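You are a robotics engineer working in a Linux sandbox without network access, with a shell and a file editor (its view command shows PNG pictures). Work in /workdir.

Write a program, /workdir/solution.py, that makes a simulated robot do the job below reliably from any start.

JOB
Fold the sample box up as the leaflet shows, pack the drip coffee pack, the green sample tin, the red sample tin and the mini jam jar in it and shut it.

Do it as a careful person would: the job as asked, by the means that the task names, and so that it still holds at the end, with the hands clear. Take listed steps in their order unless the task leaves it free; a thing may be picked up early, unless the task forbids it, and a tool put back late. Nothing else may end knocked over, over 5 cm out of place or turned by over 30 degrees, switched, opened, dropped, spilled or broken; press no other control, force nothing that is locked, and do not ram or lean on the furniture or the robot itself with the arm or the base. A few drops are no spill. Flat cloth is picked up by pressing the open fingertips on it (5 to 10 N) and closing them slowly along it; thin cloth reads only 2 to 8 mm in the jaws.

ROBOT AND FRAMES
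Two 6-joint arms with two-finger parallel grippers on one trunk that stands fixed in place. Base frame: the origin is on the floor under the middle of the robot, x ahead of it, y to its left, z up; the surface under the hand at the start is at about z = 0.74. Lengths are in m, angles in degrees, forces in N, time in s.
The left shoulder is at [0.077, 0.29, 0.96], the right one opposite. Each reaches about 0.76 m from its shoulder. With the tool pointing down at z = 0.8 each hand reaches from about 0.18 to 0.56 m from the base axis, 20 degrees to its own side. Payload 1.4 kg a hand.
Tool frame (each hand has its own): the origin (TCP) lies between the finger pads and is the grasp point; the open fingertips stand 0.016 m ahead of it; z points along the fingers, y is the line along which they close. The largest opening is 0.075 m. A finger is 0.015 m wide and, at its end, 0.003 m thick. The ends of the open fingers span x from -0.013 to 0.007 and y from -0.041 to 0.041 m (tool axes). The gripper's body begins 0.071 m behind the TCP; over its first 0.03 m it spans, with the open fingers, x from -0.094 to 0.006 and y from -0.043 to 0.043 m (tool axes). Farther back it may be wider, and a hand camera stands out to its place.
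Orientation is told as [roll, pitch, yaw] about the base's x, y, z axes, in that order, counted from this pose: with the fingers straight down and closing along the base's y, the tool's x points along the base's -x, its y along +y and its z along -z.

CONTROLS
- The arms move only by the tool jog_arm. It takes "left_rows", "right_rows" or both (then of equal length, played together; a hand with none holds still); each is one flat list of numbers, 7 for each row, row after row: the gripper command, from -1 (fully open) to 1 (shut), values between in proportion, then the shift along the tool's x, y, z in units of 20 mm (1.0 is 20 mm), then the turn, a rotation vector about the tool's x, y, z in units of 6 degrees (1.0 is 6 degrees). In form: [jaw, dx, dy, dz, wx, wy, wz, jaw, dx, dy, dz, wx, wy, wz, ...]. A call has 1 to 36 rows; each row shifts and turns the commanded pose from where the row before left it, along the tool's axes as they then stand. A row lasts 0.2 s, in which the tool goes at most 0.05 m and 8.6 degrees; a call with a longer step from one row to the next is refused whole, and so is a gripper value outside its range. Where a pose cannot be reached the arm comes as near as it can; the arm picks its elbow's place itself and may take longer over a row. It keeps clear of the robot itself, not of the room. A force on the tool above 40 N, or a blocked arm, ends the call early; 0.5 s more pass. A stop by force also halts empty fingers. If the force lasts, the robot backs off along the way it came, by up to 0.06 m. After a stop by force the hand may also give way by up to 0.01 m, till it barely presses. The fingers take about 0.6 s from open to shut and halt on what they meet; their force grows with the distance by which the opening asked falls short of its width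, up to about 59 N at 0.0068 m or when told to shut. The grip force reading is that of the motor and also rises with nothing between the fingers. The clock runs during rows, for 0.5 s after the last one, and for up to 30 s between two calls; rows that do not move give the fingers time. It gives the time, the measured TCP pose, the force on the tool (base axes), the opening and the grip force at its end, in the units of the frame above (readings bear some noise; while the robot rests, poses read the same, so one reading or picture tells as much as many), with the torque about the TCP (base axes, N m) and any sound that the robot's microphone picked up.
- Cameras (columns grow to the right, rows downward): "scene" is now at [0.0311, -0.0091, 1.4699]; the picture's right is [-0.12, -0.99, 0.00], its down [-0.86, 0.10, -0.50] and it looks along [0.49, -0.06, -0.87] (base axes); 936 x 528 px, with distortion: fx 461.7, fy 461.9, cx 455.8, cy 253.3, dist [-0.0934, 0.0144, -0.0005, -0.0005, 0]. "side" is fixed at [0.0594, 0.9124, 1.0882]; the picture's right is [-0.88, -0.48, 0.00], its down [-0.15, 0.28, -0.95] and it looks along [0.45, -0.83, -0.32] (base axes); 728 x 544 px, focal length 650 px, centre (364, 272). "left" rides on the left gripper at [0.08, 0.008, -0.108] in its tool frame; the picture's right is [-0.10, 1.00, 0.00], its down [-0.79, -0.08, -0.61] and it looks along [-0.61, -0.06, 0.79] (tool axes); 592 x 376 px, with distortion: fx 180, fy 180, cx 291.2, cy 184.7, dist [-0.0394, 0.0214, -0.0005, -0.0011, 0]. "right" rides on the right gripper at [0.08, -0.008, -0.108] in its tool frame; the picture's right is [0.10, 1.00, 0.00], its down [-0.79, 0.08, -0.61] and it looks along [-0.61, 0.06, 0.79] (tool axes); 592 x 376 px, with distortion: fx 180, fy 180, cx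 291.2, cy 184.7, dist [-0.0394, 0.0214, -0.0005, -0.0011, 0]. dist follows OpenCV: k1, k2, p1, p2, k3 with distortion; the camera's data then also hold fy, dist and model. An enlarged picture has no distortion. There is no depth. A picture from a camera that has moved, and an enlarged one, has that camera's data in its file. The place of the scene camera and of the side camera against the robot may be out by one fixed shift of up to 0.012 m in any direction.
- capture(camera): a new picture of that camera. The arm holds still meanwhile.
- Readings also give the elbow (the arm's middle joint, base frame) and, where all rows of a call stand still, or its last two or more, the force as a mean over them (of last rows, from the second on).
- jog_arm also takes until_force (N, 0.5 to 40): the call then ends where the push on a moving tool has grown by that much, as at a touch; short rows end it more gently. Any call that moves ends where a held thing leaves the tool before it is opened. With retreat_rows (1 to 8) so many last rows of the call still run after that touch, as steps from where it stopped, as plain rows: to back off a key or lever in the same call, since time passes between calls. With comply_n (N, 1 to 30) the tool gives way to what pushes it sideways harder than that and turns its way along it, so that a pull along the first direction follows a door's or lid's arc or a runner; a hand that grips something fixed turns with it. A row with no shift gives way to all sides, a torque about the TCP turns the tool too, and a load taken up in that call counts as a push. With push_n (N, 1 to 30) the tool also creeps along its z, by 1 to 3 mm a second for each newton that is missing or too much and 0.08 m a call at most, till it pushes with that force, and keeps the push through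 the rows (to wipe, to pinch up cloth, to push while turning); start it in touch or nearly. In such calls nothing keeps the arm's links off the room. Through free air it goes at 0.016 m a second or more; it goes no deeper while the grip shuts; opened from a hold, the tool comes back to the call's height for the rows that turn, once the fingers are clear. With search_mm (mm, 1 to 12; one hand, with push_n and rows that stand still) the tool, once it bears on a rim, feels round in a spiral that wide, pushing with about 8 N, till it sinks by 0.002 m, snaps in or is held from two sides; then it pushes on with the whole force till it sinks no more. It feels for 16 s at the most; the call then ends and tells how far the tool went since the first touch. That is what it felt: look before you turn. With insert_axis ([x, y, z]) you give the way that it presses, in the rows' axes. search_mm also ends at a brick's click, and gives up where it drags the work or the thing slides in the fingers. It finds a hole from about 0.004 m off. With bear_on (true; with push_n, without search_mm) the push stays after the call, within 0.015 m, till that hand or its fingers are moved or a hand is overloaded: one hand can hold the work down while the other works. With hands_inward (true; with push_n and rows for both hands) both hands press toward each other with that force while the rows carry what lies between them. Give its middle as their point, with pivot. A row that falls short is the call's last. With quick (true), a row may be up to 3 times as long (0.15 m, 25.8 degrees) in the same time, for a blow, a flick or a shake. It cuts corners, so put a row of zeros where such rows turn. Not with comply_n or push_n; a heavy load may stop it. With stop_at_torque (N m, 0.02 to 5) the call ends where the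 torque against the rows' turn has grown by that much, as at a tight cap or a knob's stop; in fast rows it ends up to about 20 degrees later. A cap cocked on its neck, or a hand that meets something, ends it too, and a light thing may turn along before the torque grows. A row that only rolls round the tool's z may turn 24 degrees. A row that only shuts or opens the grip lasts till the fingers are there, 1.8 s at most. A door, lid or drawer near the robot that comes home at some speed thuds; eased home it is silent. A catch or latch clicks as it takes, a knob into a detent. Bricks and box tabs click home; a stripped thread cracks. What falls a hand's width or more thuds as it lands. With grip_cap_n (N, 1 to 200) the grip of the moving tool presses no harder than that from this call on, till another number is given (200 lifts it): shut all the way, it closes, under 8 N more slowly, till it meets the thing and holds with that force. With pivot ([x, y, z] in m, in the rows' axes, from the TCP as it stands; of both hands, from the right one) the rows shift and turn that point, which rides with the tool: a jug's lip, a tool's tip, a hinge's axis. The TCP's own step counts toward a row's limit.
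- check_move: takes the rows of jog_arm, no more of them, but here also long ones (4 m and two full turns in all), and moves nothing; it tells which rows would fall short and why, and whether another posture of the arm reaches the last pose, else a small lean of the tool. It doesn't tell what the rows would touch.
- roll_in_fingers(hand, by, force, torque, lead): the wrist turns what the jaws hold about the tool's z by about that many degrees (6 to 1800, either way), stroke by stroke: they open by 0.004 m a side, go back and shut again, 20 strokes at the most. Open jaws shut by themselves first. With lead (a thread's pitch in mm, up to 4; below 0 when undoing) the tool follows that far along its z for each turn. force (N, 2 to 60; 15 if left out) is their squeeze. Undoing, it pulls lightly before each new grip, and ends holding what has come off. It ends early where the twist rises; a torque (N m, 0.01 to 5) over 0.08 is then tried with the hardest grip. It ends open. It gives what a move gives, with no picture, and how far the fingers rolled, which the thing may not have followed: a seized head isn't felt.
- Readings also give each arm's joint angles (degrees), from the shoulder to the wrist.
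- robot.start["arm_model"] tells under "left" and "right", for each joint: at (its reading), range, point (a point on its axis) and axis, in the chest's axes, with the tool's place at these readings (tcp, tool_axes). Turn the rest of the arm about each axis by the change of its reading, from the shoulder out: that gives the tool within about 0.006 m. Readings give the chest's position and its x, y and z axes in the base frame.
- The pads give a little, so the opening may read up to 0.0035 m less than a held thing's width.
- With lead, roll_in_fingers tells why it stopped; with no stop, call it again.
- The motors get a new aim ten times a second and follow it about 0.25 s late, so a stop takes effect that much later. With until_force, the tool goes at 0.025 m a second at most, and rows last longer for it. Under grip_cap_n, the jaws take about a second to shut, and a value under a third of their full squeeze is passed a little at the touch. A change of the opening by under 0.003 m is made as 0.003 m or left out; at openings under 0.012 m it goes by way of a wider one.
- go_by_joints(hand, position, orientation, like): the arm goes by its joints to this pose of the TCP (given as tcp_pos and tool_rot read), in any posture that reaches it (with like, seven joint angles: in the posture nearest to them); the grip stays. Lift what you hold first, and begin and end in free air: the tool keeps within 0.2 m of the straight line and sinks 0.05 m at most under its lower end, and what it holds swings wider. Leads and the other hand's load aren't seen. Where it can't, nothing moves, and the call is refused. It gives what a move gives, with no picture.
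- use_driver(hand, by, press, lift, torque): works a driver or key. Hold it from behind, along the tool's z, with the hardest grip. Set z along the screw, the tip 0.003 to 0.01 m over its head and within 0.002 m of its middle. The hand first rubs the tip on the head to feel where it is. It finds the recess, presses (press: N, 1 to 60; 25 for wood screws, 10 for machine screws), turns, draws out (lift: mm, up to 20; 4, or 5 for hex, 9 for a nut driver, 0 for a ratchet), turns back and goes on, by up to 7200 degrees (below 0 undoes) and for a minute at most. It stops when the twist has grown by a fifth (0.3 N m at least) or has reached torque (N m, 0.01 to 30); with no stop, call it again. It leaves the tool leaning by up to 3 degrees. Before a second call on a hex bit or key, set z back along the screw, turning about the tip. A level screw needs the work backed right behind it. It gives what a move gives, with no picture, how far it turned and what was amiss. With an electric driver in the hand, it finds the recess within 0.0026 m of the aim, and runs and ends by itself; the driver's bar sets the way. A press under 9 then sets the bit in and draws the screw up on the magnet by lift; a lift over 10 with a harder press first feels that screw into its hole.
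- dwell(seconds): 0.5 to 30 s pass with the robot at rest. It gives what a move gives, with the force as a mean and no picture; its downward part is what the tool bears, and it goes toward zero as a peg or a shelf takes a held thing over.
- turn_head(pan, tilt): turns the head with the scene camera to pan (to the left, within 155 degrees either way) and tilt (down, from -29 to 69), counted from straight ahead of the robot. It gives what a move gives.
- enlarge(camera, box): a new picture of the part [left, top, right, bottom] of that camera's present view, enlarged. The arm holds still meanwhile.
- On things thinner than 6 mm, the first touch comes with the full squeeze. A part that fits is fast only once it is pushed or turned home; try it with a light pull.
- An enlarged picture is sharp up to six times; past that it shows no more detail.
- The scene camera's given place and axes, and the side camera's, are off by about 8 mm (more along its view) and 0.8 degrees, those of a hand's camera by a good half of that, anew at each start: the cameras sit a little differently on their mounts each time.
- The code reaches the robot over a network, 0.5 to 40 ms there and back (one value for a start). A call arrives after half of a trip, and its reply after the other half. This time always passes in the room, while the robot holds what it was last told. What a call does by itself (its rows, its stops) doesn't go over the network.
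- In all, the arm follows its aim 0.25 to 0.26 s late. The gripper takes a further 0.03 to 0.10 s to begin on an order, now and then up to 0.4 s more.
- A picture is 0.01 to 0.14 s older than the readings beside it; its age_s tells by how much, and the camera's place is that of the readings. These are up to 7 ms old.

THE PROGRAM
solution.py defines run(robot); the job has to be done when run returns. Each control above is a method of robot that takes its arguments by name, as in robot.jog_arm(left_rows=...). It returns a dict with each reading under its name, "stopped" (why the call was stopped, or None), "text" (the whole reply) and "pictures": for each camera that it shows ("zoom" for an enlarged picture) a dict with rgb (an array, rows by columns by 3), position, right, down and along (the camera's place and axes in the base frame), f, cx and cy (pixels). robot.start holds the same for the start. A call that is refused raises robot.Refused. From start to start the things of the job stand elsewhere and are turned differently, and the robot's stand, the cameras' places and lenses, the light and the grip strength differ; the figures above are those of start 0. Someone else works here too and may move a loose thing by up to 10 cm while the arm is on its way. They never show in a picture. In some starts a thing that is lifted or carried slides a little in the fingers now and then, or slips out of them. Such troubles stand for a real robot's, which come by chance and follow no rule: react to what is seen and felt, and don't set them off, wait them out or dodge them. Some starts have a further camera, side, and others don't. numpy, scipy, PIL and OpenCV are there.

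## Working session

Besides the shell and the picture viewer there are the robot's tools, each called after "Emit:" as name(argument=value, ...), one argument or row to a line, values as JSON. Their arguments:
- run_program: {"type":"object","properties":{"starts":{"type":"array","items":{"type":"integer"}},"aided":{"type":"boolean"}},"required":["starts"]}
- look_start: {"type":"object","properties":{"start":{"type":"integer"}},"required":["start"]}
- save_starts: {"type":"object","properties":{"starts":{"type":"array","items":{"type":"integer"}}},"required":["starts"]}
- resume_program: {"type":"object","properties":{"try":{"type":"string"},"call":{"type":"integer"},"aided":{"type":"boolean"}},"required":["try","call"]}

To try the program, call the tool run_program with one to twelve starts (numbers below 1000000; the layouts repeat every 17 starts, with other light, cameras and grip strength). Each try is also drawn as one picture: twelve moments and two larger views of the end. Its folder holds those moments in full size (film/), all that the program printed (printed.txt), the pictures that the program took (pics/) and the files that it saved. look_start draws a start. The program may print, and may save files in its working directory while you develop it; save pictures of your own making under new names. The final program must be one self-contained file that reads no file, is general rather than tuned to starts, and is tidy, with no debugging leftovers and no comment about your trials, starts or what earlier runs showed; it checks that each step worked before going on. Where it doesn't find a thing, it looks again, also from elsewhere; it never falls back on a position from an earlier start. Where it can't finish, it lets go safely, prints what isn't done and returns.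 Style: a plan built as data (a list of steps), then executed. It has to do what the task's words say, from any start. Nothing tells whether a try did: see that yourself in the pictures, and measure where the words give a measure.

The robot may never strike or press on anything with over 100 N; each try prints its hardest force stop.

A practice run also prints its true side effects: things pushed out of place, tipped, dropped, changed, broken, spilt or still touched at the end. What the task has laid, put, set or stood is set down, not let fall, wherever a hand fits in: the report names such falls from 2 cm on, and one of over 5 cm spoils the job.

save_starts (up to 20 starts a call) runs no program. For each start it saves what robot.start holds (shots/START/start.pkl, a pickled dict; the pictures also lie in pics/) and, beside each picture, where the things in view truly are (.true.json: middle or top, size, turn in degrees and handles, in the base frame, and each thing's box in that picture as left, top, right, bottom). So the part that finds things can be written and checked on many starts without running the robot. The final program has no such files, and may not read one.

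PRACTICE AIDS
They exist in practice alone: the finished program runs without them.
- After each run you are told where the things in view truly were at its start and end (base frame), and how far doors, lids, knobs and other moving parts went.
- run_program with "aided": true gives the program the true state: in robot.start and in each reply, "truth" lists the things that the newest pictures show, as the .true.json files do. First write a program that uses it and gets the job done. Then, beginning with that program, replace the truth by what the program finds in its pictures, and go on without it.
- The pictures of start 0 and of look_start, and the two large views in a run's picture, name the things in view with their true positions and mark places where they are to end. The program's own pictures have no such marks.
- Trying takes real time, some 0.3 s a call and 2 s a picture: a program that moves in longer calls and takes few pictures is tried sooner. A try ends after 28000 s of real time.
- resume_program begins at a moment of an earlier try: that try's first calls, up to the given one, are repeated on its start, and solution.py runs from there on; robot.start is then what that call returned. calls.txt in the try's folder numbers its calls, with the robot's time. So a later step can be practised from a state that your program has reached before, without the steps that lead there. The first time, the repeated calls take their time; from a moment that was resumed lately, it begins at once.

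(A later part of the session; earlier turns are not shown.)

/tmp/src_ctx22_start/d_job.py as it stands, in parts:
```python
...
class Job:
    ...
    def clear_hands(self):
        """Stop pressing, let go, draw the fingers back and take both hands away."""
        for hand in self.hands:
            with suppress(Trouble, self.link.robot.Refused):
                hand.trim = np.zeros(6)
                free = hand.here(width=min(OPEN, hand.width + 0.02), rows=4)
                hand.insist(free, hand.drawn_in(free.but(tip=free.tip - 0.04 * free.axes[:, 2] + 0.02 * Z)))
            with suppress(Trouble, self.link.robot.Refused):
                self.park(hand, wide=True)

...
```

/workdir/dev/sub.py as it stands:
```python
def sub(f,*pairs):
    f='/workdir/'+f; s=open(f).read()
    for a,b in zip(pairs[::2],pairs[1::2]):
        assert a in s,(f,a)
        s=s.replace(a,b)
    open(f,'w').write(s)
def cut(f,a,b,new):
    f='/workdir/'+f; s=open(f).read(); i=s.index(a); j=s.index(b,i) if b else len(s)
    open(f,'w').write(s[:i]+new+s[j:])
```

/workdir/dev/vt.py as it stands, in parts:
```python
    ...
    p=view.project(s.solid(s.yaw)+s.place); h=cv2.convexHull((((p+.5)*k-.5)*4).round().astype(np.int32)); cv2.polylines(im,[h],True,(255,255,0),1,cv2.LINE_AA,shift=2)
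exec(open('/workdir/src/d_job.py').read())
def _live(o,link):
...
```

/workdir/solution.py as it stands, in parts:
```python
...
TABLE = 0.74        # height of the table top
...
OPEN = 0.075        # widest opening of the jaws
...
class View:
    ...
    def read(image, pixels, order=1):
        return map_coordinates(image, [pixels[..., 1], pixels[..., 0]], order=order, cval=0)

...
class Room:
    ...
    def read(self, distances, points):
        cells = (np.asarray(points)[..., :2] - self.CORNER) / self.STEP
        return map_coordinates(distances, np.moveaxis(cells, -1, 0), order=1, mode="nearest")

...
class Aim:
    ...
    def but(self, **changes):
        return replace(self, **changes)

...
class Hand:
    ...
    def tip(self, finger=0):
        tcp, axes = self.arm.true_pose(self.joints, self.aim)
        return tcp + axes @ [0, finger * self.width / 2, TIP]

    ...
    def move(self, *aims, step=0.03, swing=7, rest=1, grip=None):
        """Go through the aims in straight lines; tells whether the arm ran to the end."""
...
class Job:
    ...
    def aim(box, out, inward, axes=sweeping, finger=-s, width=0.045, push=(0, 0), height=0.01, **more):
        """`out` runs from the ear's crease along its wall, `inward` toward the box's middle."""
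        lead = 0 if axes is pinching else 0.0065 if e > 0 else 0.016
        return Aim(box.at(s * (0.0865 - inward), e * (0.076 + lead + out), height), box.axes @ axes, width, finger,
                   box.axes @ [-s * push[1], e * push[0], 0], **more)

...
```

```bash
cd /workdir; cat src/a_model.py src/b_sight.py
```

```text
"""Fold the sample box as its leaflet shows, pack the four samples and shut it.

The box is an articulated model that is fitted to the pictures before and after each
step.  The soft arms are first calibrated against the flat blank; they then press by
being commanded beyond the work, as far as the joints' stiffness asks for.

Box frame: origin in the middle of the base, x from the left to the right side wall,
y from the front wall to the lid.  Lengths are in m and angles in degrees unless noted.
"""
from contextlib import suppress
from dataclasses import dataclass, field, replace
from functools import partial

import cv2
import numpy as np
from scipy.ndimage import map_coordinates
from scipy.optimize import least_squares
from scipy.spatial.transform import Rotation

X, Y, Z = np.eye(3)
NONE = np.zeros(3)
HANDS = ("left", "right")
TABLE = 0.74        # height of the table top
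HALF = 0.0015       # half the card's thickness
TIP = 0.016         # from the TCP to the fingertips
OPEN = 0.075        # widest opening of the jaws


class Trouble(Exception):
    """A step cannot go on as planned."""


# --------------------------------------------------------------------------- geometry

def turn(axis, degrees):
    """Rotation matrix about a unit axis."""
    return cv2.Rodrigues(np.radians(degrees) * np.asarray(axis, float))[0]


def twist(vector):
    """Rotation matrix of a rotation vector in radians."""
    return cv2.Rodrigues(np.asarray(vector, float))[0]


def between(first, second):
    """Rotation vector (radians, axes of `first`) from one orientation to another."""
    return Rotation.from_matrix(first.T @ second).as_rotvec()


def tool(roll=0, pitch=0, yaw=0):
    """Tool axes for the robot's roll, pitch and yaw."""
    return turn(Z, yaw) @ turn(Y, pitch) @ turn(X, roll) @ np.diag([-1.0, 1, -1])


def angles_of(axes):
    return Rotation.from_matrix(axes @ np.diag([-1.0, 1, -1])).as_euler("xyz", degrees=True)


def cos(degrees):
    return np.cos(np.radians(degrees))


def sin(degrees):
    return np.sin(np.radians(degrees))


def ray(degrees):
    return np.array([cos(degrees), sin(degrees)])


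def unit(vectors):
    return vectors / (np.linalg.norm(vectors, axis=-1, keepdims=True) + 1e-12)


def dot(a, b):
    return (a * b).sum(-1)


# ---------------------------------------------------------------------------- the box

class Panel:
    """A convex piece of the flat blank, hinged to its parent (given in mm)."""

    def __init__(self, parent, hinge, outward, outline):
        self.parent = parent
        self.hinge = np.r_[hinge, 0] / 1000
        self.outward = np.r_[outward, 0.0]
        self.axis = np.cross(self.outward, Z)
        self.outline = np.c_[outline, np.zeros(len(outline))] / 1000
        self.middle = self.outline.mean(0)
        self.sides = np.roll(self.outline, -1, 0) - self.outline
        normals = unit(np.cross(self.sides, Z))
        self.normals = normals * np.sign(dot(normals, self.outline - self.middle))[:, None]
        self.limits = dot(self.normals, self.outline)

    def holds(self, points):
        """Which points of the flat blank lie on this panel."""
        return (points @ self.normals.T <= self.limits).all(-1)


def blank():
    """The panels of the blank, parents first."""
    def across(parent, near, far, width, end=None):
        end = end or width
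        return Panel(parent, (0, near), (0, np.sign(near)),
                     [(-width, near), (width, near), (end, far), (-end, far)])

    panels = {"base": Panel(None, (0, 0), (0, 1), [(-86.5, -79), (86.5, -79), (86.5, 79), (-86.5, 79)]),
              "front wall": across("base", -79, -129.4, 88),
              "wall top": across("front wall", -129.4, -136, 84.4),
              "inner wall": across("wall top", -136, -183.3, 84.4, 81.1),
              "back wall": across("base", 79, 129.5, 88),
              "lid": across("back wall", 129.5, 277.8, 82.6),
              "flap": across("lid", 277.8, 319.5, 77, 65.5)}
    wall = np.array([(86.5, -76), (137, -76), (137, 76), (86.5, 76)])
    ear = np.array([(90, 76), (135.1, 76), (135.1, 114.2), (125.3, 134.3), (90, 134.3)])
    wing = np.array([(81.5, 136.3), (90.2, 138), (99, 143), (106.4, 151.9), (115.1, 165),
                     (124.2, 181.7), (124.2, 254.6), (81.5, 271)])
    for side, s in (("right", 1), ("left", -1)):
        panels[side + " wall"] = Panel("base", (86.5 * s, 0), (s, 0), wall * (s, 1))
        panels[side + " wing"] = Panel("lid", (81.5 * s, 205), (s, 0), wing * (s, 1))
        for end, e in (("back", 1), ("front", -1)):
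            panels[f"{side} {end} ear"] = Panel(side + " wall", (112 * s, 76 * e), (0, e), ear * (s, e))
    return panels


PANELS = blank()
NAMES = list(PANELS)


def carried_by(name):
    """The panel and all that hang from it."""
    return [name] + [n for child, p in PANELS.items() if p.parent == name for n in carried_by(child)]


def length_of(name):
    """How far a panel, with all that hang from it, reaches out from its crease."""
    panel = PANELS[name]
    return max(((PANELS[n].outline - panel.hinge) @ panel.outward).max() for n in carried_by(name))


def rim_points(step=0.005):
    """Points along every panel's outline: panel index, place, outward normal."""
    index, places, normals = [], [], []
    for i, panel in enumerate(PANELS.values()):
        for corner, side, normal in zip(panel.outline, panel.sides, panel.normals):
            length = np.linalg.norm(side)
            for s in np.linspace(0.004, length - 0.004, int(length / step)) * (length > 0.009):
                index.append(i)
                places.append(corner + side * s / length)
                normals.append(normal)
    return np.array(index), np.array(places), np.array(normals)


def face_points(step=0.01):
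    """Points spread over every panel's face: panel index, place."""
    grid = np.stack(np.meshgrid(np.arange(-0.135, 0.14, step), np.arange(-0.185, 0.32, step), [0.0]), -1)
    grid = grid.reshape(-1, 3)
    inner = [grid[(grid @ p.normals.T < p.limits - 0.004).all(1)] for p in PANELS.values()]
    return np.repeat(np.arange(len(inner)), [len(g) for g in inner]), np.vstack(inner)


RIM = rim_points()
FACES = face_points()


class Box:
    """Where the box lies and how far each crease is folded."""

    def __init__(self, place, yaw, angle=None):
        self.centre = np.r_[place[:2], TABLE + HALF]
        self.yaw = yaw
        self.angle = dict(angle or dict.fromkeys(NAMES, 0.0))

    def copy(self):
        return Box(self.centre, self.yaw, self.angle)

    @property
    def axes(self):
        return turn(Z, self.yaw)

    def near(self, other, distance, degrees):
        return np.linalg.norm(self.centre - other.centre) < distance and abs(self.yaw - other.yaw) < degrees

    def at(self, x, y, z=0.0):
        return self.centre + self.axes @ [x, y, z]

    def of(self, points):
        return (points - self.centre) @ self.axes

    def contains(self, point):
        return np.abs(self.of(point)[:2]).max() < 0.08

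    def frames(self):
        """Rotation and shift of each panel, from the flat blank to the base frame."""
        found = {"base": (self.axes, self.centre)}
        for name in NAMES[1:]:
            panel = PANELS[name]
            axes, shift = found[panel.parent]
            fold = turn(panel.axis, self.angle[name])
            found[name] = axes @ fold, shift + axes @ (panel.hinge - fold @ panel.hinge)
        return np.array([f[0] for f in found.values()]), np.array([f[1] for f in found.values()])

    def outlines(self):
        return [p.outline @ axes.T + shift for p, axes, shift in zip(PANELS.values(), *self.frames())]


def first_hit(frames, eye, points, skip):
    """For the rays from `eye` through `points`: how far behind each point the nearest
    panel other than `skip` lies (inf for none), and that panel's index."""
    rays = points - eye
    far = np.linalg.norm(rays, axis=1)
    depth = np.full((len(NAMES), len(points)), np.inf)
    for i, (panel, axes, shift) in enumerate(zip(PANELS.values(), *frames)):
        start, way = (eye - shift) @ axes, rays @ axes
        share = -start[2] / np.where(np.abs(way[:, 2]) < 1e-9, 1e-9, way[:, 2])
        hit = (share > 0) & (skip != i) & panel.holds(start + share[:, None] * way)
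        depth[i, hit] = (share[hit] - 1) * far[hit]
    return depth.min(0), depth.argmin(0)


class Plane:
    """The upright plane across a crease: u runs outward from the crease, z upward."""

    def __init__(self, box, name, along=0.0, turned=False):
        panel = PANELS[name]
        self.origin = box.at(*(panel.hinge + along * np.abs(panel.axis)))
        self.out = box.axes @ panel.outward
        self.outer = int(panel.outward.sum()) * (-1 if turned else 1)     # the finger on the outer side

    def way(self, u, z):
        return u * self.out + z * Z

    def at(self, u, z):
        return self.origin + self.way(u, z)

    def of(self, point):
        return np.array([self.out, Z]) @ (point - self.origin)

    def axes(self, roll, lean=0):
        """Tool axes for closing in the plane; roll lifts the outer finger, lean tips the hand sideways."""
        across = self.outer * self.out
        return turn(np.cross(self.out, Z), roll) @ np.c_[np.cross(Z, across), across, -Z] @ turn(Y, lean)

# --------------------------------------------------------------------------- pictures

class View:
    """A picture, its camera, and colour measures that are taken against the table's."""

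    def __init__(self, picture, table=None):
        self.rgb = cv2.GaussianBlur(np.asarray(picture["rgb"], np.float32), (0, 0), 0.7)
        self.eye = np.array(picture["position"], float)
        self.axes = Rotation.from_matrix(np.c_[picture["right"], picture["down"], picture["along"]]).as_matrix()
        self.focal = np.array([picture["f"], picture.get("fy", picture["f"])])
        self.middle = np.array([picture["cx"], picture["cy"]]) - 0.5
        self.dist = picture.get("dist", np.zeros(5))
        self.size = np.array(self.rgb.shape[1::-1])
        self.free = np.ones(self.rgb.shape[:2], np.uint8)
        self.table = table
        self.sway = (0.001, 0.4)    # how far the camera may be from its pose, m and degrees

    def project(self, points):
        """Pixel places of points; those behind the camera fall far outside."""
        local = (np.asarray(points) - self.eye) @ self.axes
        depth = np.maximum(local[..., 2], 0.2 * np.linalg.norm(local, axis=-1))
        x, y = local[..., 0] / depth, local[..., 1] / depth
        k1, k2, p1, p2, k3 = self.dist
        r = x * x + y * y
        gain = 1 + r * (k1 + r * (k2 + r * k3))
        flat = np.stack([x * gain + 2 * p1 * x * y + p2 * (r + 2 * x * x),
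                         y * gain + p1 * (r + 2 * y * y) + 2 * p2 * x * y], -1)
        return np.where((local[..., 2] < depth)[..., None], -9e3, flat * self.focal + self.middle)

    @staticmethod
    def read(image, pixels, order=1):
        return map_coordinates(image, [pixels[..., 1], pixels[..., 0]], order=order, cval=0)

    def hide(self, points, margin=7):
        """Leave out the part of the picture that the hull of these points covers."""
        pixels = self.project(points)
        pixels = pixels[pixels[:, 0] > -9e3].round().astype(np.int32)
        if len(pixels):
            cv2.fillConvexPoly(self.free, cv2.convexHull(pixels), 0)
            cv2.polylines(self.free, [cv2.convexHull(pixels)], True, 0, 2 * margin)

    def classify(self):
        """Tell card, bare table, and ground (table or floor) apart."""
        if self.table is None:
            self.table = self.table_colour()
        self.colour = self.rgb / self.table.astype(np.float32)
        red, green, blue = np.moveaxis(self.colour, -1, 0)
        self.light = self.colour.mean(-1) + 0.02
        self.warm = np.minimum(red - blue, 2.6 * (red - green))
        hue = (red - blue) / self.light
        self.card = ((hue > 0.42) & (red - green > 0.17 * self.light) & (green > 1.08 * blue)
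                     & (green > 0.5 * red) & (self.free > 0)).astype(np.uint8)
        self.bare = ((np.abs(hue) < 0.17) & (np.abs(red + blue - 2 * green) < 0.2 * self.light)
                     & (self.light > 0.5) & (self.light < 1.42) & (self.free > 0)).astype(np.uint8)
        floor = (np.abs(red - green) < 0.12 * self.light) & (self.light > 0.3) & (self.light < 1.42)
        self.ground = (self.bare | floor & (self.free > 0)).astype(np.uint8)
        return self

    def table_colour(self):
        """The commonest bluish grey on the table top before the robot."""
        pixels = self.project(table_grid((0.28, 0.55), (-0.35, 0.55), 0.006)).reshape(-1, 2)
        pixels = pixels[self.read(self.free, pixels, 0) > 0].round().astype(int)
        colours = self.rgb[pixels[:, 1], pixels[:, 0]] + 1
        tones = np.log(np.c_[colours[:, 0] / colours[:, 2], colours.mean(1) ** 0.25])
        usable = (tones[:, 0] < 0.12) & (colours.mean(1) > 0.45 * np.percentile(colours.mean(1), 80))
        colours, tones = colours[usable], tones[usable]
        if len(colours) < 50:
            raise Trouble("the table is not in view")
        near = np.abs(tones[::max(1, len(tones) // 300), None] - tones).max(-1) < 0.04
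        return np.median(colours[near[near.sum(1).argmax()]], 0)

    def from_above(self, image, grid):
        pixels = self.project(grid).astype(np.float32)
        return cv2.remap(image, pixels[..., 0], pixels[..., 1], cv2.INTER_LINEAR)

    def on_plane(self, points, height=TABLE):
        """Where points appear on a level plane."""
        return self.eye + (points - self.eye) * ((height - self.eye[2]) / (points[..., 2:] - self.eye[2]))

    def nudge(self, shift, spin):
        self.eye = self.eye + shift
        self.axes = twist(spin) @ self.axes


def table_grid(xs, ys, step, height=TABLE):
    return np.stack(np.meshgrid(np.arange(*xs, step), np.arange(*ys, step), [height], indexing="ij"), -1)[:, :, 0]


class Edges:
    """The edges of the box model that a view should show, and the picture across them."""

    def __init__(self, view, box, ignore=()):
        self.view, self.frames = view, box.frames()
        keep = ~np.isin(RIM[0], [NAMES.index(n) for n in ignore])
        index, place, normal = (a[keep] for a in RIM)
        axes, shift = self.frames[0][index], self.frames[1][index]
        place = np.einsum("nij,nj->ni", axes, place) + shift
        normal = np.einsum("nij,nj->ni", axes, normal)
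        sight = unit(view.eye - place)
        face = axes[:, :, 2] * np.sign(dot(axes[:, :, 2], sight))[:, None]
        tangent = np.cross(face, normal)
        away = unit(np.cross(tangent, sight))
        away *= np.sign(dot(away, normal))[:, None]
        before, _ = first_hit(self.frames, view.eye, place - 0.003 * normal + HALF * face, index)
        behind, other = first_hit(self.frames, view.eye, place + 0.004 * away, index)
        level = np.abs(dot(self.frames[0][other, :, 2], face)) > 0.95
        place = place + HALF * face * (dot(normal, sight) < 0)[:, None]
        pixel = view.project(place)
        along = view.project(place + 0.001 * tangent) - pixel
        across = unit(along)[:, ::-1] * [1, -1]
        across *= np.sign(dot(across, view.project(place + 0.001 * away) - pixel))[:, None]
        keep = ((before > 0) & (behind > -0.008) & ~(level & (behind < 0.012))
                & (view.read(view.free, pixel + 4 * across, 0) > 0) & (view.read(view.free, pixel - 4 * across, 0) > 0))
        self.index, self.place, self.pixel, self.across = index[keep], place[keep], pixel[keep], across[keep]
        self.outer = np.isinf(behind[keep])
        self.weight = np.clip(np.linalg.norm(along[keep], axis=1) / 0.7, 0.05, 1)

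    def strength(self, reach):
        """How much the picture looks like each edge, at half-pixel offsets across it."""
        view = self.view
        offsets = np.arange(-reach - 3, reach + 3.1, 0.5)
        line = self.pixel[:, None] + offsets[:, None] * self.across[:, None]
        side = 1.8 * self.across[:, None, ::-1] * [1, -1]
        warm = sum(view.read(view.warm, line + k * side) for k in (-1, 0, 1)) / 3
        card, ground = view.read(view.card, line, 0), view.read(view.ground, line, 0)
        inner, outer = warm[:, 3:-9], warm[:, 9:-3]
        contrast = (inner - outer) / (np.maximum(np.maximum(inner, outer), 0) + 0.12)
        to_ground = contrast * (card[:, :-12] | card[:, 3:-9] | card[:, 5:-7]) * ground[:, 12:]
        to_card = 1.6 * np.abs(contrast) * card[:, :-12] * card[:, 12:]
        known = (card | ground)[:, [len(offsets) // 2 - 6, len(offsets) // 2 + 6]].all(1)
        return offsets[6:-6], np.where(self.outer[:, None], to_ground, to_card), known

    def match(self, reach):
        """Offset in pixels of the likeliest edge for each point, and whether there is one."""
        offsets, strength, known = self.strength(reach)
        best = np.clip((strength * (1 - 0.4 * (offsets / (reach + 1)) ** 2)).argmax(1), 1, len(offsets) - 2)
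        low, peak, high = (strength[np.arange(len(best)), best + k] for k in (-1, 0, 1))
        fine = np.clip((low - high) / (2 * np.minimum(low - 2 * peak + high, -1e-6)), -1, 1)
        return offsets[best] + 0.5 * fine, peak > 0.2, known

    def gradient(self):
        """Change of each edge's offset with the place of its point."""
        return np.stack([dot(self.view.project(self.place + 1e-4 * d) - self.pixel, self.across)
                         for d in np.eye(3)], 1) / 1e-4


def agreement(view, box, ignore=()):
    """A score for how well the model explains the view; it counts edge points."""
    edges = Edges(view, box, ignore)
    _, strength, known = edges.strength(1.5)
    score = (edges.weight * known) @ (np.minimum(strength.max(1) / 0.4, 1) - 0.45)
    keep = ~np.isin(FACES[0], [NAMES.index(n) for n in ignore])
    index, place = (a[keep] for a in FACES)
    place = np.einsum("nij,nj->ni", edges.frames[0][index], place) + edges.frames[1][index]
    return score - 0.7 * view.read(view.ground, view.project(place), 0).sum()


def refine(views, box, reaches, slide=0.03, bend=None, ignore=()):
    """Fit the box's place, the cameras' poses and the creases named in `bend` to the edges.

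    `slide`, each view's `sway` and the values of `bend` tell how uncertain they are; `reaches`
    are the distances (mm) over which edges are sought, round by round.  Returns for each
    view the share of the expected edges that were found, and their number."""
    bend = bend or {}
    sways = [[view.sway[0]] * 3 + [np.radians(view.sway[1])] * 3 for view in views]
    spread = np.r_[slide, slide, 8 * slide, np.radians(list(bend.values())), np.ravel(sways)]
    total = np.zeros(len(spread))
    for reach in reaches:
        blocks = []
        for k, view in enumerate(views):
            edges = Edges(view, box, ignore)
            pixels = max(2, round(0.001 * reach * view.focal[0] / np.linalg.norm(box.centre - view.eye)))
            offset, found, known = edges.match(pixels)
            grad = edges.gradient()
            columns = [grad[:, :2], np.cross(edges.place - box.centre, grad)[:, 2:]]
            for name in bend:
                axes, shift = (f[NAMES.index(name)] for f in edges.frames)
                lever = edges.place - axes @ PANELS[name].hinge - shift
                moved = np.isin(edges.index, [NAMES.index(n) for n in carried_by(name)])
                columns.append((moved * (np.cross(lever, grad) @ axes @ PANELS[name].axis))[:, None])
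            own = -np.c_[grad, np.cross(edges.place - view.eye, grad)]
            columns += [own * (i == k) for i in range(len(views))]
            blocks.append((np.hstack(columns) * spread, offset, found * edges.weight * np.where(edges.outer, 0.3, 0.06),
                           np.full(len(offset), pixels), edges.outer & known, edges.outer & found, np.full(len(offset), k)))
        jacobian, offset, trust, pixels, known, found, source = (np.concatenate(part) for part in zip(*blocks))
        step = np.zeros(len(spread))
        for share in np.geomspace(1, 1 / 6, 6):
            weight = trust / (1 + ((offset - jacobian @ step) / np.maximum(0.7, share * pixels)) ** 2)
            step = np.linalg.solve(jacobian.T @ (weight[:, None] * jacobian) + np.eye(len(step)),
                                   jacobian.T @ (weight * offset) - total)
        found &= np.abs(offset - jacobian @ step) < 1.5
        total += step
        place, creases, cameras = np.split(step * spread, [3, 3 + len(bend)])
        box.centre[:2] += place[:2]
        box.yaw += np.degrees(place[2])
        for name, change in zip(bend, creases):
            box.angle[name] += np.degrees(change)
        for view, change in zip(views, cameras.reshape(-1, 6)):
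            view.nudge(change[:3], change[3:])
    counts = np.bincount(source[found], minlength=len(views))
    return counts / np.maximum(np.bincount(source[known | found], minlength=len(views)), 1), counts


def search_box(view, box, yaws, reach=1.0, step=0.004):
    """Find the box by its silhouette, within `reach` of where it was thought to be."""
    grid = table_grid((-0.1, 0.95), (-0.5, 0.95), step)
    evidence = view.from_above(view.card.astype(np.float32) - view.bare, grid)
    distance = np.linalg.norm((grid - box.centre)[..., :2], axis=-1)
    half = int(0.36 / step)
    best = (-np.inf,)
    for yaw in yaws:
        trial = Box(box.centre, yaw, box.angle)
        shape = np.zeros((2 * half + 1,) * 2, np.float32)
        for outline in trial.outlines():
            cells = (view.on_plane(outline) - box.centre)[:, 1::-1] / step + half
            cv2.fillConvexPoly(shape, (cells * 16).round().astype(np.int32), 1, shift=4)
        pattern = 1.6 * shape - 0.6 * cv2.dilate(shape, np.ones((9, 9)))
        score = cv2.filter2D(evidence, -1, pattern, borderType=cv2.BORDER_CONSTANT) / np.abs(pattern).sum()
        score -= 0.1 * distance + (distance > reach)
        cell = np.unravel_index(score.argmax(), score.shape)
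        best = max(best, (score[cell], yaw, tuple(grid[cell])))
    box.yaw, box.centre[:2] = best[1], best[2][:2]


def fit_box(views, box, unsure):
    """The box as the views show it, or None.  `unsure` gives the range of each crease that may have moved."""
    loose = [n for name in unsure for n in carried_by(name)]
    bend = {name: 8 if name in unsure else 3 for name in NAMES[1:] if name in unsure or box.angle[name] > 12}
    cameras, fits = [(view.eye, view.axes) for view in views], []
    for reach in (0, 0.05, 0.25):
        trial = box.copy()
        for view, camera in zip(views, cameras):
            view.eye, view.axes = camera
        if reach:
            search_box(views[0], trial, box.yaw + np.linspace(-1, 1, 21) * (10 + 140 * reach), reach)
        refine(views[:1], trial, (22, 14, 8), ignore=loose)
        refine(views, trial, (8, 5, 3), ignore=loose)
        for name in list(unsure) * min(2, len(unsure)):
            angles = np.arange(*unsure[name], 4.0)
            trials = [Box(trial.centre, trial.yaw, {**trial.angle, name: angle}) for angle in angles]
            trial.angle[name] = angles[np.argmax([sum(agreement(view, t) for view in views) for t in trials])]
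        shares, counts = refine(views, trial, (6, 4, 2, 2), bend=bend)
        share = (counts.sum() / np.maximum(counts / np.maximum(shares, 0.01), 1).sum())
        if share > 0.7 and counts.sum() > 50:
            fits.append((share * counts.sum(), reach, trial))
            if share > 0.82:
                break
    return max(fits)[2] if fits else None
```

```bash
cd /workdir; cat src/f_fold.py src/g_front.py
```

```text
# ------------------------------------------------------------------ folding the panels

VARIANTS = ((0, 0), (0, 7), (0.004, 3), (-0.004, 7), (0.007, 3), (-0.002, 11))    # of a stroke: shift outward, more grip


def span(length, inset, angle, roll):
    """Opening at which the outer finger holds a panel at an angle, the inner one `inset` inside its crease."""
    if angle - roll < 90:
        return length * cos(angle - roll) + inset * cos(roll) + HALF
    return (inset * sin(angle) + HALF) / sin(angle - roll)


def stroke(hand, plane, length, angle, lean, top, firmer, last_roll=40, press=22):
    """Bend a panel up by one stroke, to `top` at the most.

    The inner finger pins the card beside the crease.  The outer one closes on the panel's
    edge and lifts it as the hand rolls about the inner fingertip."""
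    flat = angle < 13
    angle = 0 if flat else angle
    grip = (15 if flat else 12) + firmer
    roll = first_roll = -2.3 if flat else np.interp(angle, [13, 35, 70], [-0.5, 1, 12])
    inset = min(0.045, (OPEN - 0.0055 - length * cos(angle - roll)) / cos(roll))
    aim = Aim(plane.at(-inset, HALF), plane.axes(roll, lean), OPEN, -plane.outer)
    hand.insist(aim.raised(0.008))
    hand.settle()

    def pressing(force, share):
        return hand.bearable(aim.but(force=-force * Z, torque=np.cross(share * OPEN * plane.out, -force * Z), rows=2))

    hand.insist(pressing(7, 0.5), pressing(press + 2, 0.5 * flat))
    hand.trim = np.zeros(6)
    aim = aim.but(tip=hand.tip(aim.finger))
    inset = np.clip(-plane.of(aim.tip)[0], inset - 0.004, inset + 0.002)
    width = span(length, inset, angle, roll)
    hand.insist(pressing(press + 2, 0.5 * flat).but(width=width, squeeze=0.008, rows=4), rest=3, grip=grip)
    if flat or hand.width > width - 0.006:
        inset += np.clip(hand.width - width, -0.006, 0)
    edge = length * sin(angle - roll) - inset * sin(roll)

    def bending(roll, angle, squeeze, slant=0.0, rows=1):
        width, least = (span(length, inset, a, roll) for a in (min(angle, top), top))
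        return hand.bearable(aim.but(axes=plane.axes(roll, lean), width=width, force=press * plane.way(slant * sin(roll), -1),
                                     squeeze=min(squeeze, width - least + 0.003), rows=rows), 0.08)

    aims, steep = [], False
    for roll in first_roll + (last_roll - first_roll) * np.array([0.17, 0.34, 0.5, 0.64, 0.77, 0.89, 1]):
        angle = np.clip(roll + np.degrees(np.arcsin(min(1, (inset * sin(roll) + edge) / length))), max(angle, roll + 75 * steep), roll + 75)
        aims.append(bending(roll, angle, np.interp(angle, [40, 75], [0.007, 0.002]), 0 if steep else 0.45))
        if not steep and angle - roll > 42 and roll < 22:
            steep, angle, grip = True, roll + 75, 16 + firmer / 2
            aims.append(bending(roll, angle, 0.002, rows=4))
        if angle > top - 8 or aims[-1].force[2] > -12.5 or not hand.solve(aims[-1].but(axes=plane.axes(roll + 6, lean))):
            break
    if hand.move(*aims, step=0.02, swing=8, grip=grip) and (angle - roll > 55 or angle > top - 8):
        hand.move(*[bending(roll, a, 0.007) for a in np.linspace(min(angle, top), top, 6)[1:]], step=0.02, rest=2, grip=18)
    if firmer or hand.width < span(length, inset, top, roll) + 0.004:
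        hand.link.wait(5 + firmer / 2)
    width, back = hand.width, max(first_roll, 4)
    aim = aim.but(tip=hand.tip(aim.finger))
    opening = [aim.but(axes=plane.axes(roll - (roll - back) * k / 8, lean), width=width + (OPEN - width) * k / 4, force=-11 * Z)
               for k in range(1, 5)]
    aim = aim.but(axes=plane.axes(back, lean))
    hand.insist(*opening, aim.but(force=-8 * Z), aim, aim.raised(0.008), step=0.02, rest=0)


def fold(job, name, goal, top, along=0.0, lean=0, wish=0, **options):
    """Fold a panel up with the left hand till it stays at `goal` or more; `wish` is worth one more stroke.

    After a stroke that gains nothing, the next variant is tried."""
    def over(box):
        plane = Plane(box, name, along, turned)
        return Aim(plane.at(-0.025 if number > 5 and number % 2 else 0.005, 0.075), plane.axes(0, lean))

    moved, misses, before = False, 0, -90
    for number in range(26):
        turned = job.box.yaw < -42      # beyond the wrist's range the hand turns round
        job.watch(job.left, over, {name: (0, 110)})
        angle = job.box.angle[name]
        if angle >= max(goal, wish):
            return
        moved = not moved and bring_back(job)
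        if not moved:
            misses += angle < before + 2.5
            plane, (shift, firmer) = Plane(job.box, name, along, turned), VARIANTS[misses % len(VARIANTS)]
            plane.origin += shift * plane.out
            stroke(job.left, plane, length_of(name), angle, lean, top, firmer, **options)
            before, wish = angle, wish if angle < 66 else 0
    raise Trouble(f"the {name} does not stay up")


def hold_down(job, hand, place, axes, width, force=20, unsure=()):
    """Press the card to the table, so that the other hand can work on it."""
    def landing(box):
        return Aim(box.at(*place), box.axes @ axes, width)

    job.watch(hand, lambda box: landing(box).raised(0.075), unsure)
    if bring_back(job):
        job.watch(hand, lambda box: landing(box).raised(0.075))
    aim = landing(job.box)
    hand.insist(aim.raised(0.01), aim.but(force=-4 * Z, rows=2))
    if np.linalg.norm(hand.tip() - aim.tip) > 0.025:
        raise Trouble("the hand does not get down to hold the box")
    hand.insist(hand.bearable(aim.but(tip=hand.tip(), force=-force * Z)), step=0.015)


def hold_base(job):
    lifted = {"front wall": (0, 95), "wall top": (4, 110)} if job.box.angle["front wall"] > 12 else ()
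    hold_down(job, job.left, (0.025, 0.02, HALF), turn(X, -8) @ tool(0, -15, 0), 0.012, unsure=lifted)


def fold_ear(job, side, end, goal):
    """Sweep an ear in with one finger; a back ear is then pinched flat to its wall, to set it."""
    name, s, e = f"{side} {end} ear", 1 if side == "right" else -1, 1 if end == "back" else -1
    hand = job.left if end == "back" else job.right
    sweeping = turn(Y, 6 * s) @ tool(0, -30 * (e < 0), 90)
    pinching = turn(X, -16) @ tool(0, 0, 90)

    def aim(box, out, inward, axes=sweeping, finger=-s, width=0.045, push=(0, 0), height=0.01, **more):
        """`out` runs from the ear's crease along its wall, `inward` toward the box's middle."""
        lead = 0 if axes is pinching else 0.0065 if e > 0 else 0.016
        return Aim(box.at(s * (0.0865 - inward), e * (0.076 + lead + out), height), box.axes @ axes, width, finger,
                   box.axes @ [-s * push[1], e * push[0], 0], **more)

    for attempt in range(5):
        job.watch(hand, lambda box: aim(box, 0.034, -0.02, height=0.075), {name: (0, 130 if attempt or job.box.angle[name] > 20 else 20)})
        angle, at = job.box.angle[name], partial(aim, job.box)
        if angle >= goal:
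            return
        if angle < 45 or end == "front":
            hand.insist(at(0.034, -0.02, height=0.013))
            hand.settle(0.004)
            hand.trim = np.zeros(6)
            arc = [at(*0.034 * ray(a), push=2.2 * ray(a + 90)) for a in range(15, 91, 15)]
            hand.move(at(0.034, -0.005), *arc, at(-0.006, 0.034, push=(-2.2, 0)), at(-0.019, 0.031, push=(-2.4, 0)), step=0.02)
            if end == "front":
                job.link.wait(5)
            hand.insist(at(-0.002, 0.034, push=(-1.2, 0)), at(0.012, 0.034, push=(-0.5, 0)), at(0.028, 0.03), step=0.025, rest=0)
        if end == "back":
            at = partial(at, axes=pinching, finger=s, width=0.055, height=0.014)
            hand.insist(at(0.042, 0.032))
            hand.settle(0.004)
            hand.trim = np.zeros(6)
            hand.move(at(0.01, 0.03, push=(-2, 0)), at(-0.02, 0.03, push=(-2.5, 0)), step=0.02)
            hand.move(at(-0.02, 0.028, width=0.034, push=(-2, 0), rows=2), at(-0.02, 0.012, width=0.014, push=(-1, 0), rows=3), rest=4, grip=10)
            job.link.wait(5)
            hand.insist(at(-0.02, 0.03, rows=3), at(0.022, 0.03), rest=0)
        hand.let_go()
    raise Trouble(f"the {name} does not stay in")


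def fold_back_ears(job):
    hold_down(job, job.right, (0, -0.15 if job.box.angle["front wall"] < 20 else -0.035, HALF), tool(0, -28, 90), OPEN)
    for side in ("right", "left"):
        fold_ear(job, side, "back", 85)
    job.right.let_go()


def check_back_ears(job):
    """Fold the back ears in again if a hand has pushed them out, for they would stop the back wall."""
    ears = dict.fromkeys(("left back ear", "right back ear"), (60, 112))
    job.watch(job.left, lambda box: Aim(box.at(0, 0.11, 0.085), box.axes @ tool(0, 0, 90)), ears)
    if min(job.box.angle[name] for name in ears) < 85:
        fold_back_ears(job)
        job.park(job.right)


def fold_front_ears(job):
    hold_base(job)
    for side in ("right", "left"):
        fold_ear(job, side, "front", 60)
    job.left.let_go()
    job.park(job.right)


# ---------------------------------------------------------------------- the front wall

WALLED = {"front wall": 90, "wall top": 80, "inner wall": 100, "right wall": 89, "left wall": 89,
          "right front ear": 90, "left front ear": 90}


class FrontWall:
    """Aims for the right hand on the front wall, which stands at `wall` degrees while the
    inner wall points to `inner` degrees; `reach` is measured along the inner wall."""

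    def __init__(self, box):
        self.plane = Plane(box, "front wall", -0.02)

    @staticmethod
    def spot(wall, inner, reach, gap=HALF):
        """A place on the inner wall's outer face."""
        return 0.0504 * ray(wall) + 0.0066 * ray(min(inner, wall + 80)) + reach * ray(inner) - gap * ray(inner + 90)

    def pinching(self, wall, inner, pull=0, width=0.003, squeeze=OPEN, reach=0.025, **more):
        """The inner wall lies between the fingers, which pull the front wall up."""
        plane = self.plane
        return Aim(plane.at(*self.spot(wall, inner, reach)), plane.axes(inner - 90, np.interp(inner, (45, 100), (-15, -23))), width, plane.outer,
                   plane.way(*pull * ray((wall + inner) / 2 + 90)), squeeze=squeeze, **more)

    def bending(self, wall, inner, moment, **more):
        """The fingers hold the wall top too, so that only its crease with the front wall can bend."""
        plane = self.plane
        return self.pinching(wall, inner, reach=-0.008, **more).but(
            force=plane.way(*-moment / 0.05 * ray(wall + 90)), torque=moment * np.cross(plane.out, Z))

    def astride(self, u, z, width, tilt, press=0, push=0, **more):
        """The outer fingertip, at (u, z), props the front wall; the inner one presses the inner wall down."""
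        plane = self.plane
        return Aim(plane.at(u, z), plane.axes(-tilt, np.interp(tilt, (0, 30), (-25, -12))), width, plane.outer, plane.way(-push, -press),
                   np.cross(plane.way(*width * ray(-tilt)), press * Z), **more)

    def propping(self, wall, push):
        """The inner finger leads the inner wall, the outer one follows the front wall."""
        return self.astride(*0.032 * ray(wall) - 0.003 * ray(wall + 90), 0.057, 56, push=push)

    def rolling(self, height, press):
        """The outer finger keeps the front wall upright; the inner one, at a height, presses the inner wall down."""
        u, z = -np.sqrt(max(0.037 ** 2 - (height - 0.052) ** 2, 0.0002)) - 0.009, height - 0.032
        return self.astride(0.003, 0.032, np.hypot(u, z), np.clip(np.degrees(np.arctan2(z, -u)), 12, 56), press, 5, rows=2)


def look_at_front_wall(job):
    """Measure the front wall's angle, and the inner wall's against it."""
    job.box.angle["inner wall"] = 0
    job.watch(job.right, lambda box: FrontWall(box).pinching(0, 42, 0, 0.05, 0).but(tip=box.at(-0.02, -0.215, 0.07)),
              {"front wall": (0, 95), "wall top": (4, 110)})
    return job.box.angle["front wall"], job.box.angle["wall top"]


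def lift_front_wall(job, wall, bend):
    """Scoop the inner wall up and pull the front wall up by it."""
    hand, front = job.right, FrontWall(job.box)
    slope = max(42, wall + bend)
    u, z = front.spot(wall, wall + bend, 0.047) - 0.024 * ray(slope)
    under = front.pinching(0, 42, 0, 0.05, 0).but(tip=front.plane.at(u, max(z, 0.005)))
    hand.insist(under.but(tip=under.tip + front.plane.way(0.04, 0.002)))
    hand.settle(0.003)
    hand.insist(under, step=0.012)
    hand.trim = np.zeros(6)
    hand.insist(front.pinching(wall + 3, slope, 1, 0.02, 0, rows=3), front.pinching(wall + 3, slope, 1, rows=3), rest=5, grip=15)
    hand.follow([front.pinching(*row, 3) for row in ((25, 58), (45, 69), (66, 84))], tolerance=0.006, tries=2)
    job.link.wait(3)
    free = front.pinching(36, 63, 0, 0.025, 0, rows=3)
    hand.insist(front.pinching(50, 72, 1.5), front.pinching(36, 63), free, free.but(tip=free.tip - 0.045 * free.axes[:, 2]), rest=0)


def bend_wall_top(job, wall, bend):
    """Crease the wall top, for the tabs reach their slots only where it gives way."""
    hand, front = job.right, FrontWall(job.box)
    held = front.bending(wall, wall + bend, 0, rows=3)
    around = held.but(finger=0, width=0.03, squeeze=0)
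    hand.insist(around.but(tip=around.tip - 0.07 * around.axes[:, 2]), around)
    hand.settle()
    hand.insist(held, rest=5, grip=30)
    hand.trim = np.zeros(6)
    low = min(wall, 26)
    hand.follow([front.bending(low, low + angle, 0.2) for angle in (40, 62, 82)], tolerance=0.003, most=0.02)
    job.link.wait(3)
    free = front.bending(wall, wall + 44, 0, rows=3).but(finger=0, width=0.03, squeeze=0)
    hand.insist(front.bending(wall, wall + 44, 0), free, free.but(tip=free.tip - 0.07 * free.axes[:, 2]), rest=0)


def crease_front_wall(job):
    """Bring the front wall and the wall top to stay bent; returns their angles."""
    for _ in range(7):
        wall, bend = look_at_front_wall(job)
        if wall < 22:
            lift_front_wall(job, wall, bend)
        elif bend < 33:
            bend_wall_top(job, wall, bend)
        else:
            return wall, bend
    raise Trouble("the front wall does not stay bent")


def raise_front_wall(job, wall, bend):
    """Push the front wall upright, against the ears."""
    hand, front = job.right, FrontWall(job.box)
    u, z = front.spot(wall, wall + bend, 0.035) + 0.057 * ray(-56)
    near = front.astride(u + 0.012, np.clip(z, 0.018, 0.028), 0.057, 56)
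    hand.insist(near.but(tip=near.tip + front.plane.way(0.02, 0.04)), near, step=0.02)
    hand.settle(0.003)
    hand.trim = np.zeros(6)
    props = [front.propping(*row) for row in ((35, 2), (55, 3), (75, 4.5), (90, 6)) if row[0] > min(wall, 60) - 15]
    return hand.follow(props, NONE, 0.003, 0.012, tries=2) * (1, 1, 0)


def roll_inner_wall(job, offset):
    """Roll the inner wall over the ears; tells whether it went down behind them.

    It presses the side walls upright by their ears, which takes a while.  Where it then
    rests on the ears, the press is eased, so that they spring back to the front wall."""
    hand, front = job.right, FrontWall(job.box)
    press, low, held = 0, None, 0
    for _ in range(320):
        height = front.plane.of(hand.tip(-front.plane.outer))[1]
        if height < 0.04:
            return front.plane.of(hand.tip(front.plane.outer))[0] < 0.025
        if low is not None:
            press = min(press - 1, 4)
            low = low if press > 0 and height < low + 0.004 else None
        elif press < 13:
            press, held = min(press + 2, 13), 0
        else:
            held += 8 if height < 0.055 else 0.5
            low = height if held > 30 else None
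        aim = front.rolling(height - 0.006 if low is None else low + 0.006, press)
        hand.insist(hand.bearable(aim.but(tip=aim.tip + offset), 0.08), rest=0, step=0.02, grip=30)
    return False


def pinch_front_wall(job, heard):
    """Pinch the inner wall upright and stroke it down into its slots; tells whether the fingers held it."""
    hand, front = job.right, FrontWall(job.box)

    def astride(height, width, tilt=-3, **more):
        return front.astride(front.plane.of(hand.tip(front.plane.outer))[0], height, width, tilt, **more)

    hand.insist(astride(0.016, 0.04, 12, press=4, rows=2))
    job.left.let_go()
    job.park(job.left)
    strokes = 0
    for tilt in (0, -3, 3, -3, -6, 0, 3, -3, 0, -6):
        if job.link.clicks >= heard + 2 or strokes == 4:
            break
        hand.follow([astride(0.015, min(hand.width + 0.009, 0.03), tilt, rows=2)], NONE, 0.005, 0.008, tries=2)
        hand.insist(astride(0.015, 0.01, tilt, squeeze=OPEN, rows=4), rest=7, grip=24)
        if hand.width < 0.0075:
            return False
        if hand.width < 0.0115:
            light, strokes = hand.width - 0.0002 * strokes, strokes + 1
            hand.insist(astride(0.015, 0.018, rows=2), astride(0.03, 0.018, rows=2))
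            hand.insist(astride(0.03, light, rows=4), rest=4)
            drag = min(8 + 1.2 * job.right.grip, 24)
            hand.move(astride(0.024, light, rows=4).but(force=-drag * Z), rest=2)
    return strokes > 0


def press_front_wall(job, heard):
    """Press on the wall top till both tabs have clicked; tells whether the wall is fast."""
    def ridge(box):
        return FrontWall(box).astride(-0.003, 0.053, 0.002, 0)

    hand = job.right
    for press in (14, 22, 30):
        if job.link.clicks >= heard + 2:
            break
        job.watch(hand, lambda box: ridge(box).raised(0.04), {"front wall": (30, 95)})
        if job.box.angle["front wall"] < 78:
            return False
        aim = ridge(job.box)
        hand.insist(aim.raised(0.01))
        hand.settle()
        hand.move(aim.but(force=-5 * Z, rows=2), hand.bearable(aim.but(force=-press * Z)), step=0.01, rest=6)
        hand.let_go(0.04)
    return True


def close_front_wall(job):
    hand, heard = job.right, job.link.clicks
    for _ in range(5):
        hold_base(job)
        seated = roll_inner_wall(job, raise_front_wall(job, *crease_front_wall(job))) and pinch_front_wall(job, heard)
        free = hand.here(width=OPEN, rows=4)
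        hand.insist(hand.here(), free, free.raised(0.08))
        job.park(job.left)
        sprung = {**job.box.angle, "front wall": 45, "wall top": 60, "inner wall": 0}
        job.box.angle.update(WALLED)
        fast = seated and press_front_wall(job, heard)
        job.park(hand)
        job.box.angle.update(WALLED if fast else sprung)
        if fast:
            return
    raise Trouble("the front wall's tabs do not click home")
```

```bash
cd /workdir; python3 - <<'E'
exec(open('/workdir/dev/sub.py').read())
sub('src/d_job.py',
'''        """Stop pressing, let go, draw the fingers back and take both hands away."""
        for hand in self.hands:
            with suppress(Trouble, self.link.robot.Refused):
                hand.trim = np.zeros(6)
''','''        """Set down a held sample, stop pressing, let go, draw the fingers back and take both hands away."""
        for hand in self.hands:
            hand.trim = np.zeros(6)
            with suppress(Trouble, self.link.robot.Refused):
                if hand.aim and hand.aim.squeeze == OPEN and hand.width > 0.03:
                    hand.move(hand.aim.but(tip=np.r_[hand.tip()[:2], TABLE + 0.011]), step=0.015)
            with suppress(Trouble, self.link.robot.Refused):
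''')
E
cat src/*.py > solution.py; python3 -m py_compile solution.py; python3 -m pyflakes solution.py 2>&1 | head; for d in runs/168_*; do echo $d $(grep -c "click" $d/log.txt) $(grep -o "click" $d/log.txt | wc -l); done; grep -h "click" runs/168_start8[5-9]/log.txt | cut -c1-200
```

```text
python3.13: No module named pyflakes
runs/168_start100 1 2
runs/168_start101 1 2
runs/168_start108 1 2
runs/168_start138 1 2
runs/168_start85 0 0
runs/168_start86 1 2
runs/168_start88 1 2
runs/168_start89 0 0
runs/168_start90 1 2
runs/168_start92 1 2
runs/168_start93 0 0
runs/168_start95 1 2
555    !! heard: click, click pinch_front_wall
590    !! heard: click, click pinch_front_wall
```

```bash
cd /workdir; for s in 85 89; do sed -n '/== 12 /,/== 13 /p' runs/168_start$s/log.txt | cut -c1-200; done
```

```text
489 == 12 close the front wall (call 367, real 548) [0.406 0.153 y1 t0 L=76 R=72 LFe=74 RFe=72 LBe=93 RBe=95 T=16 I=3]
492   fit [ 0.8 -0.8] 0 err [-2.5 -2.6] 0.4  (0.1s)
498   fit [-1.9  0.4] -0 err [-4.5  2.8] 1.2 F=1/0 T=15/16 (1.1s)
517   fit [-1.6 -1.7] 0 err [-6.1  1.2] 1.2 F=35/33 T=21/18 (1.1s)
539   fit [-0.  -1.2] -0 err [-6.1  0. ] 1.1 F=36/26 T=37/50 (3.2s)
638    !! stopped in row 5 (right hand): the held thing left the tool pinch_front_wall
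650    !! stopped in row 5 (right hand): the held thing left the tool pinch_front_wall
666    !! stopped in row 2 (right hand): force 40 N close_front_wall
669 == 13 lay the lid flat (call 511, real 768) [0.403 0.181 y0 t0 L=89 R=89 LFe=90 RFe=90 LBe=93 RBe=94 F=90 T=81 I=98]
460 == 12 close the front wall (call 348, real 520) [0.409 0.147 y-4 t0 L=79 R=78 LFe=76 RFe=62 LBe=93 RBe=95 T=13 I=2]
463   fit [-0.1 -0.6] -0 err [-9.2 -2.4] 0.3  (0.1s)
468   fit [-0.1  0.4] -0 err [-9.4  0.9] 0.3 F=1/0 T=14/13 (1.0s)
488   fit [-3.  -4.8] -0 err [-11.4  -3.9] -0.1 F=35/32 T=17/15 R=74/68 (1.1s)
510   fit [ 0.9 -1.1] -0 err [-10.4  -5. ] -0.3 F=47/23 T=12/47 (3.2s)
533   fit [-1.2 -1.7] -0 err [-11.6  -6.7] -0.5 F=46/26 T=20/48 (3.0s)
558   fit [-0.7 -0. ] -1 err [-10.3  -5.7] -0.2 F=36/24 T=34/48 (2.7s)
608    !! stopped in row 7 (right hand): the held thing left the tool pinch_front_wall
617 == 13 lay the lid flat (call 465, real 721) [0.411 0.169 y-5 t0 L=89 R=89 LFe=90 RFe=90 LBe=92 RBe=94 F=90 T=81 I=98]
```

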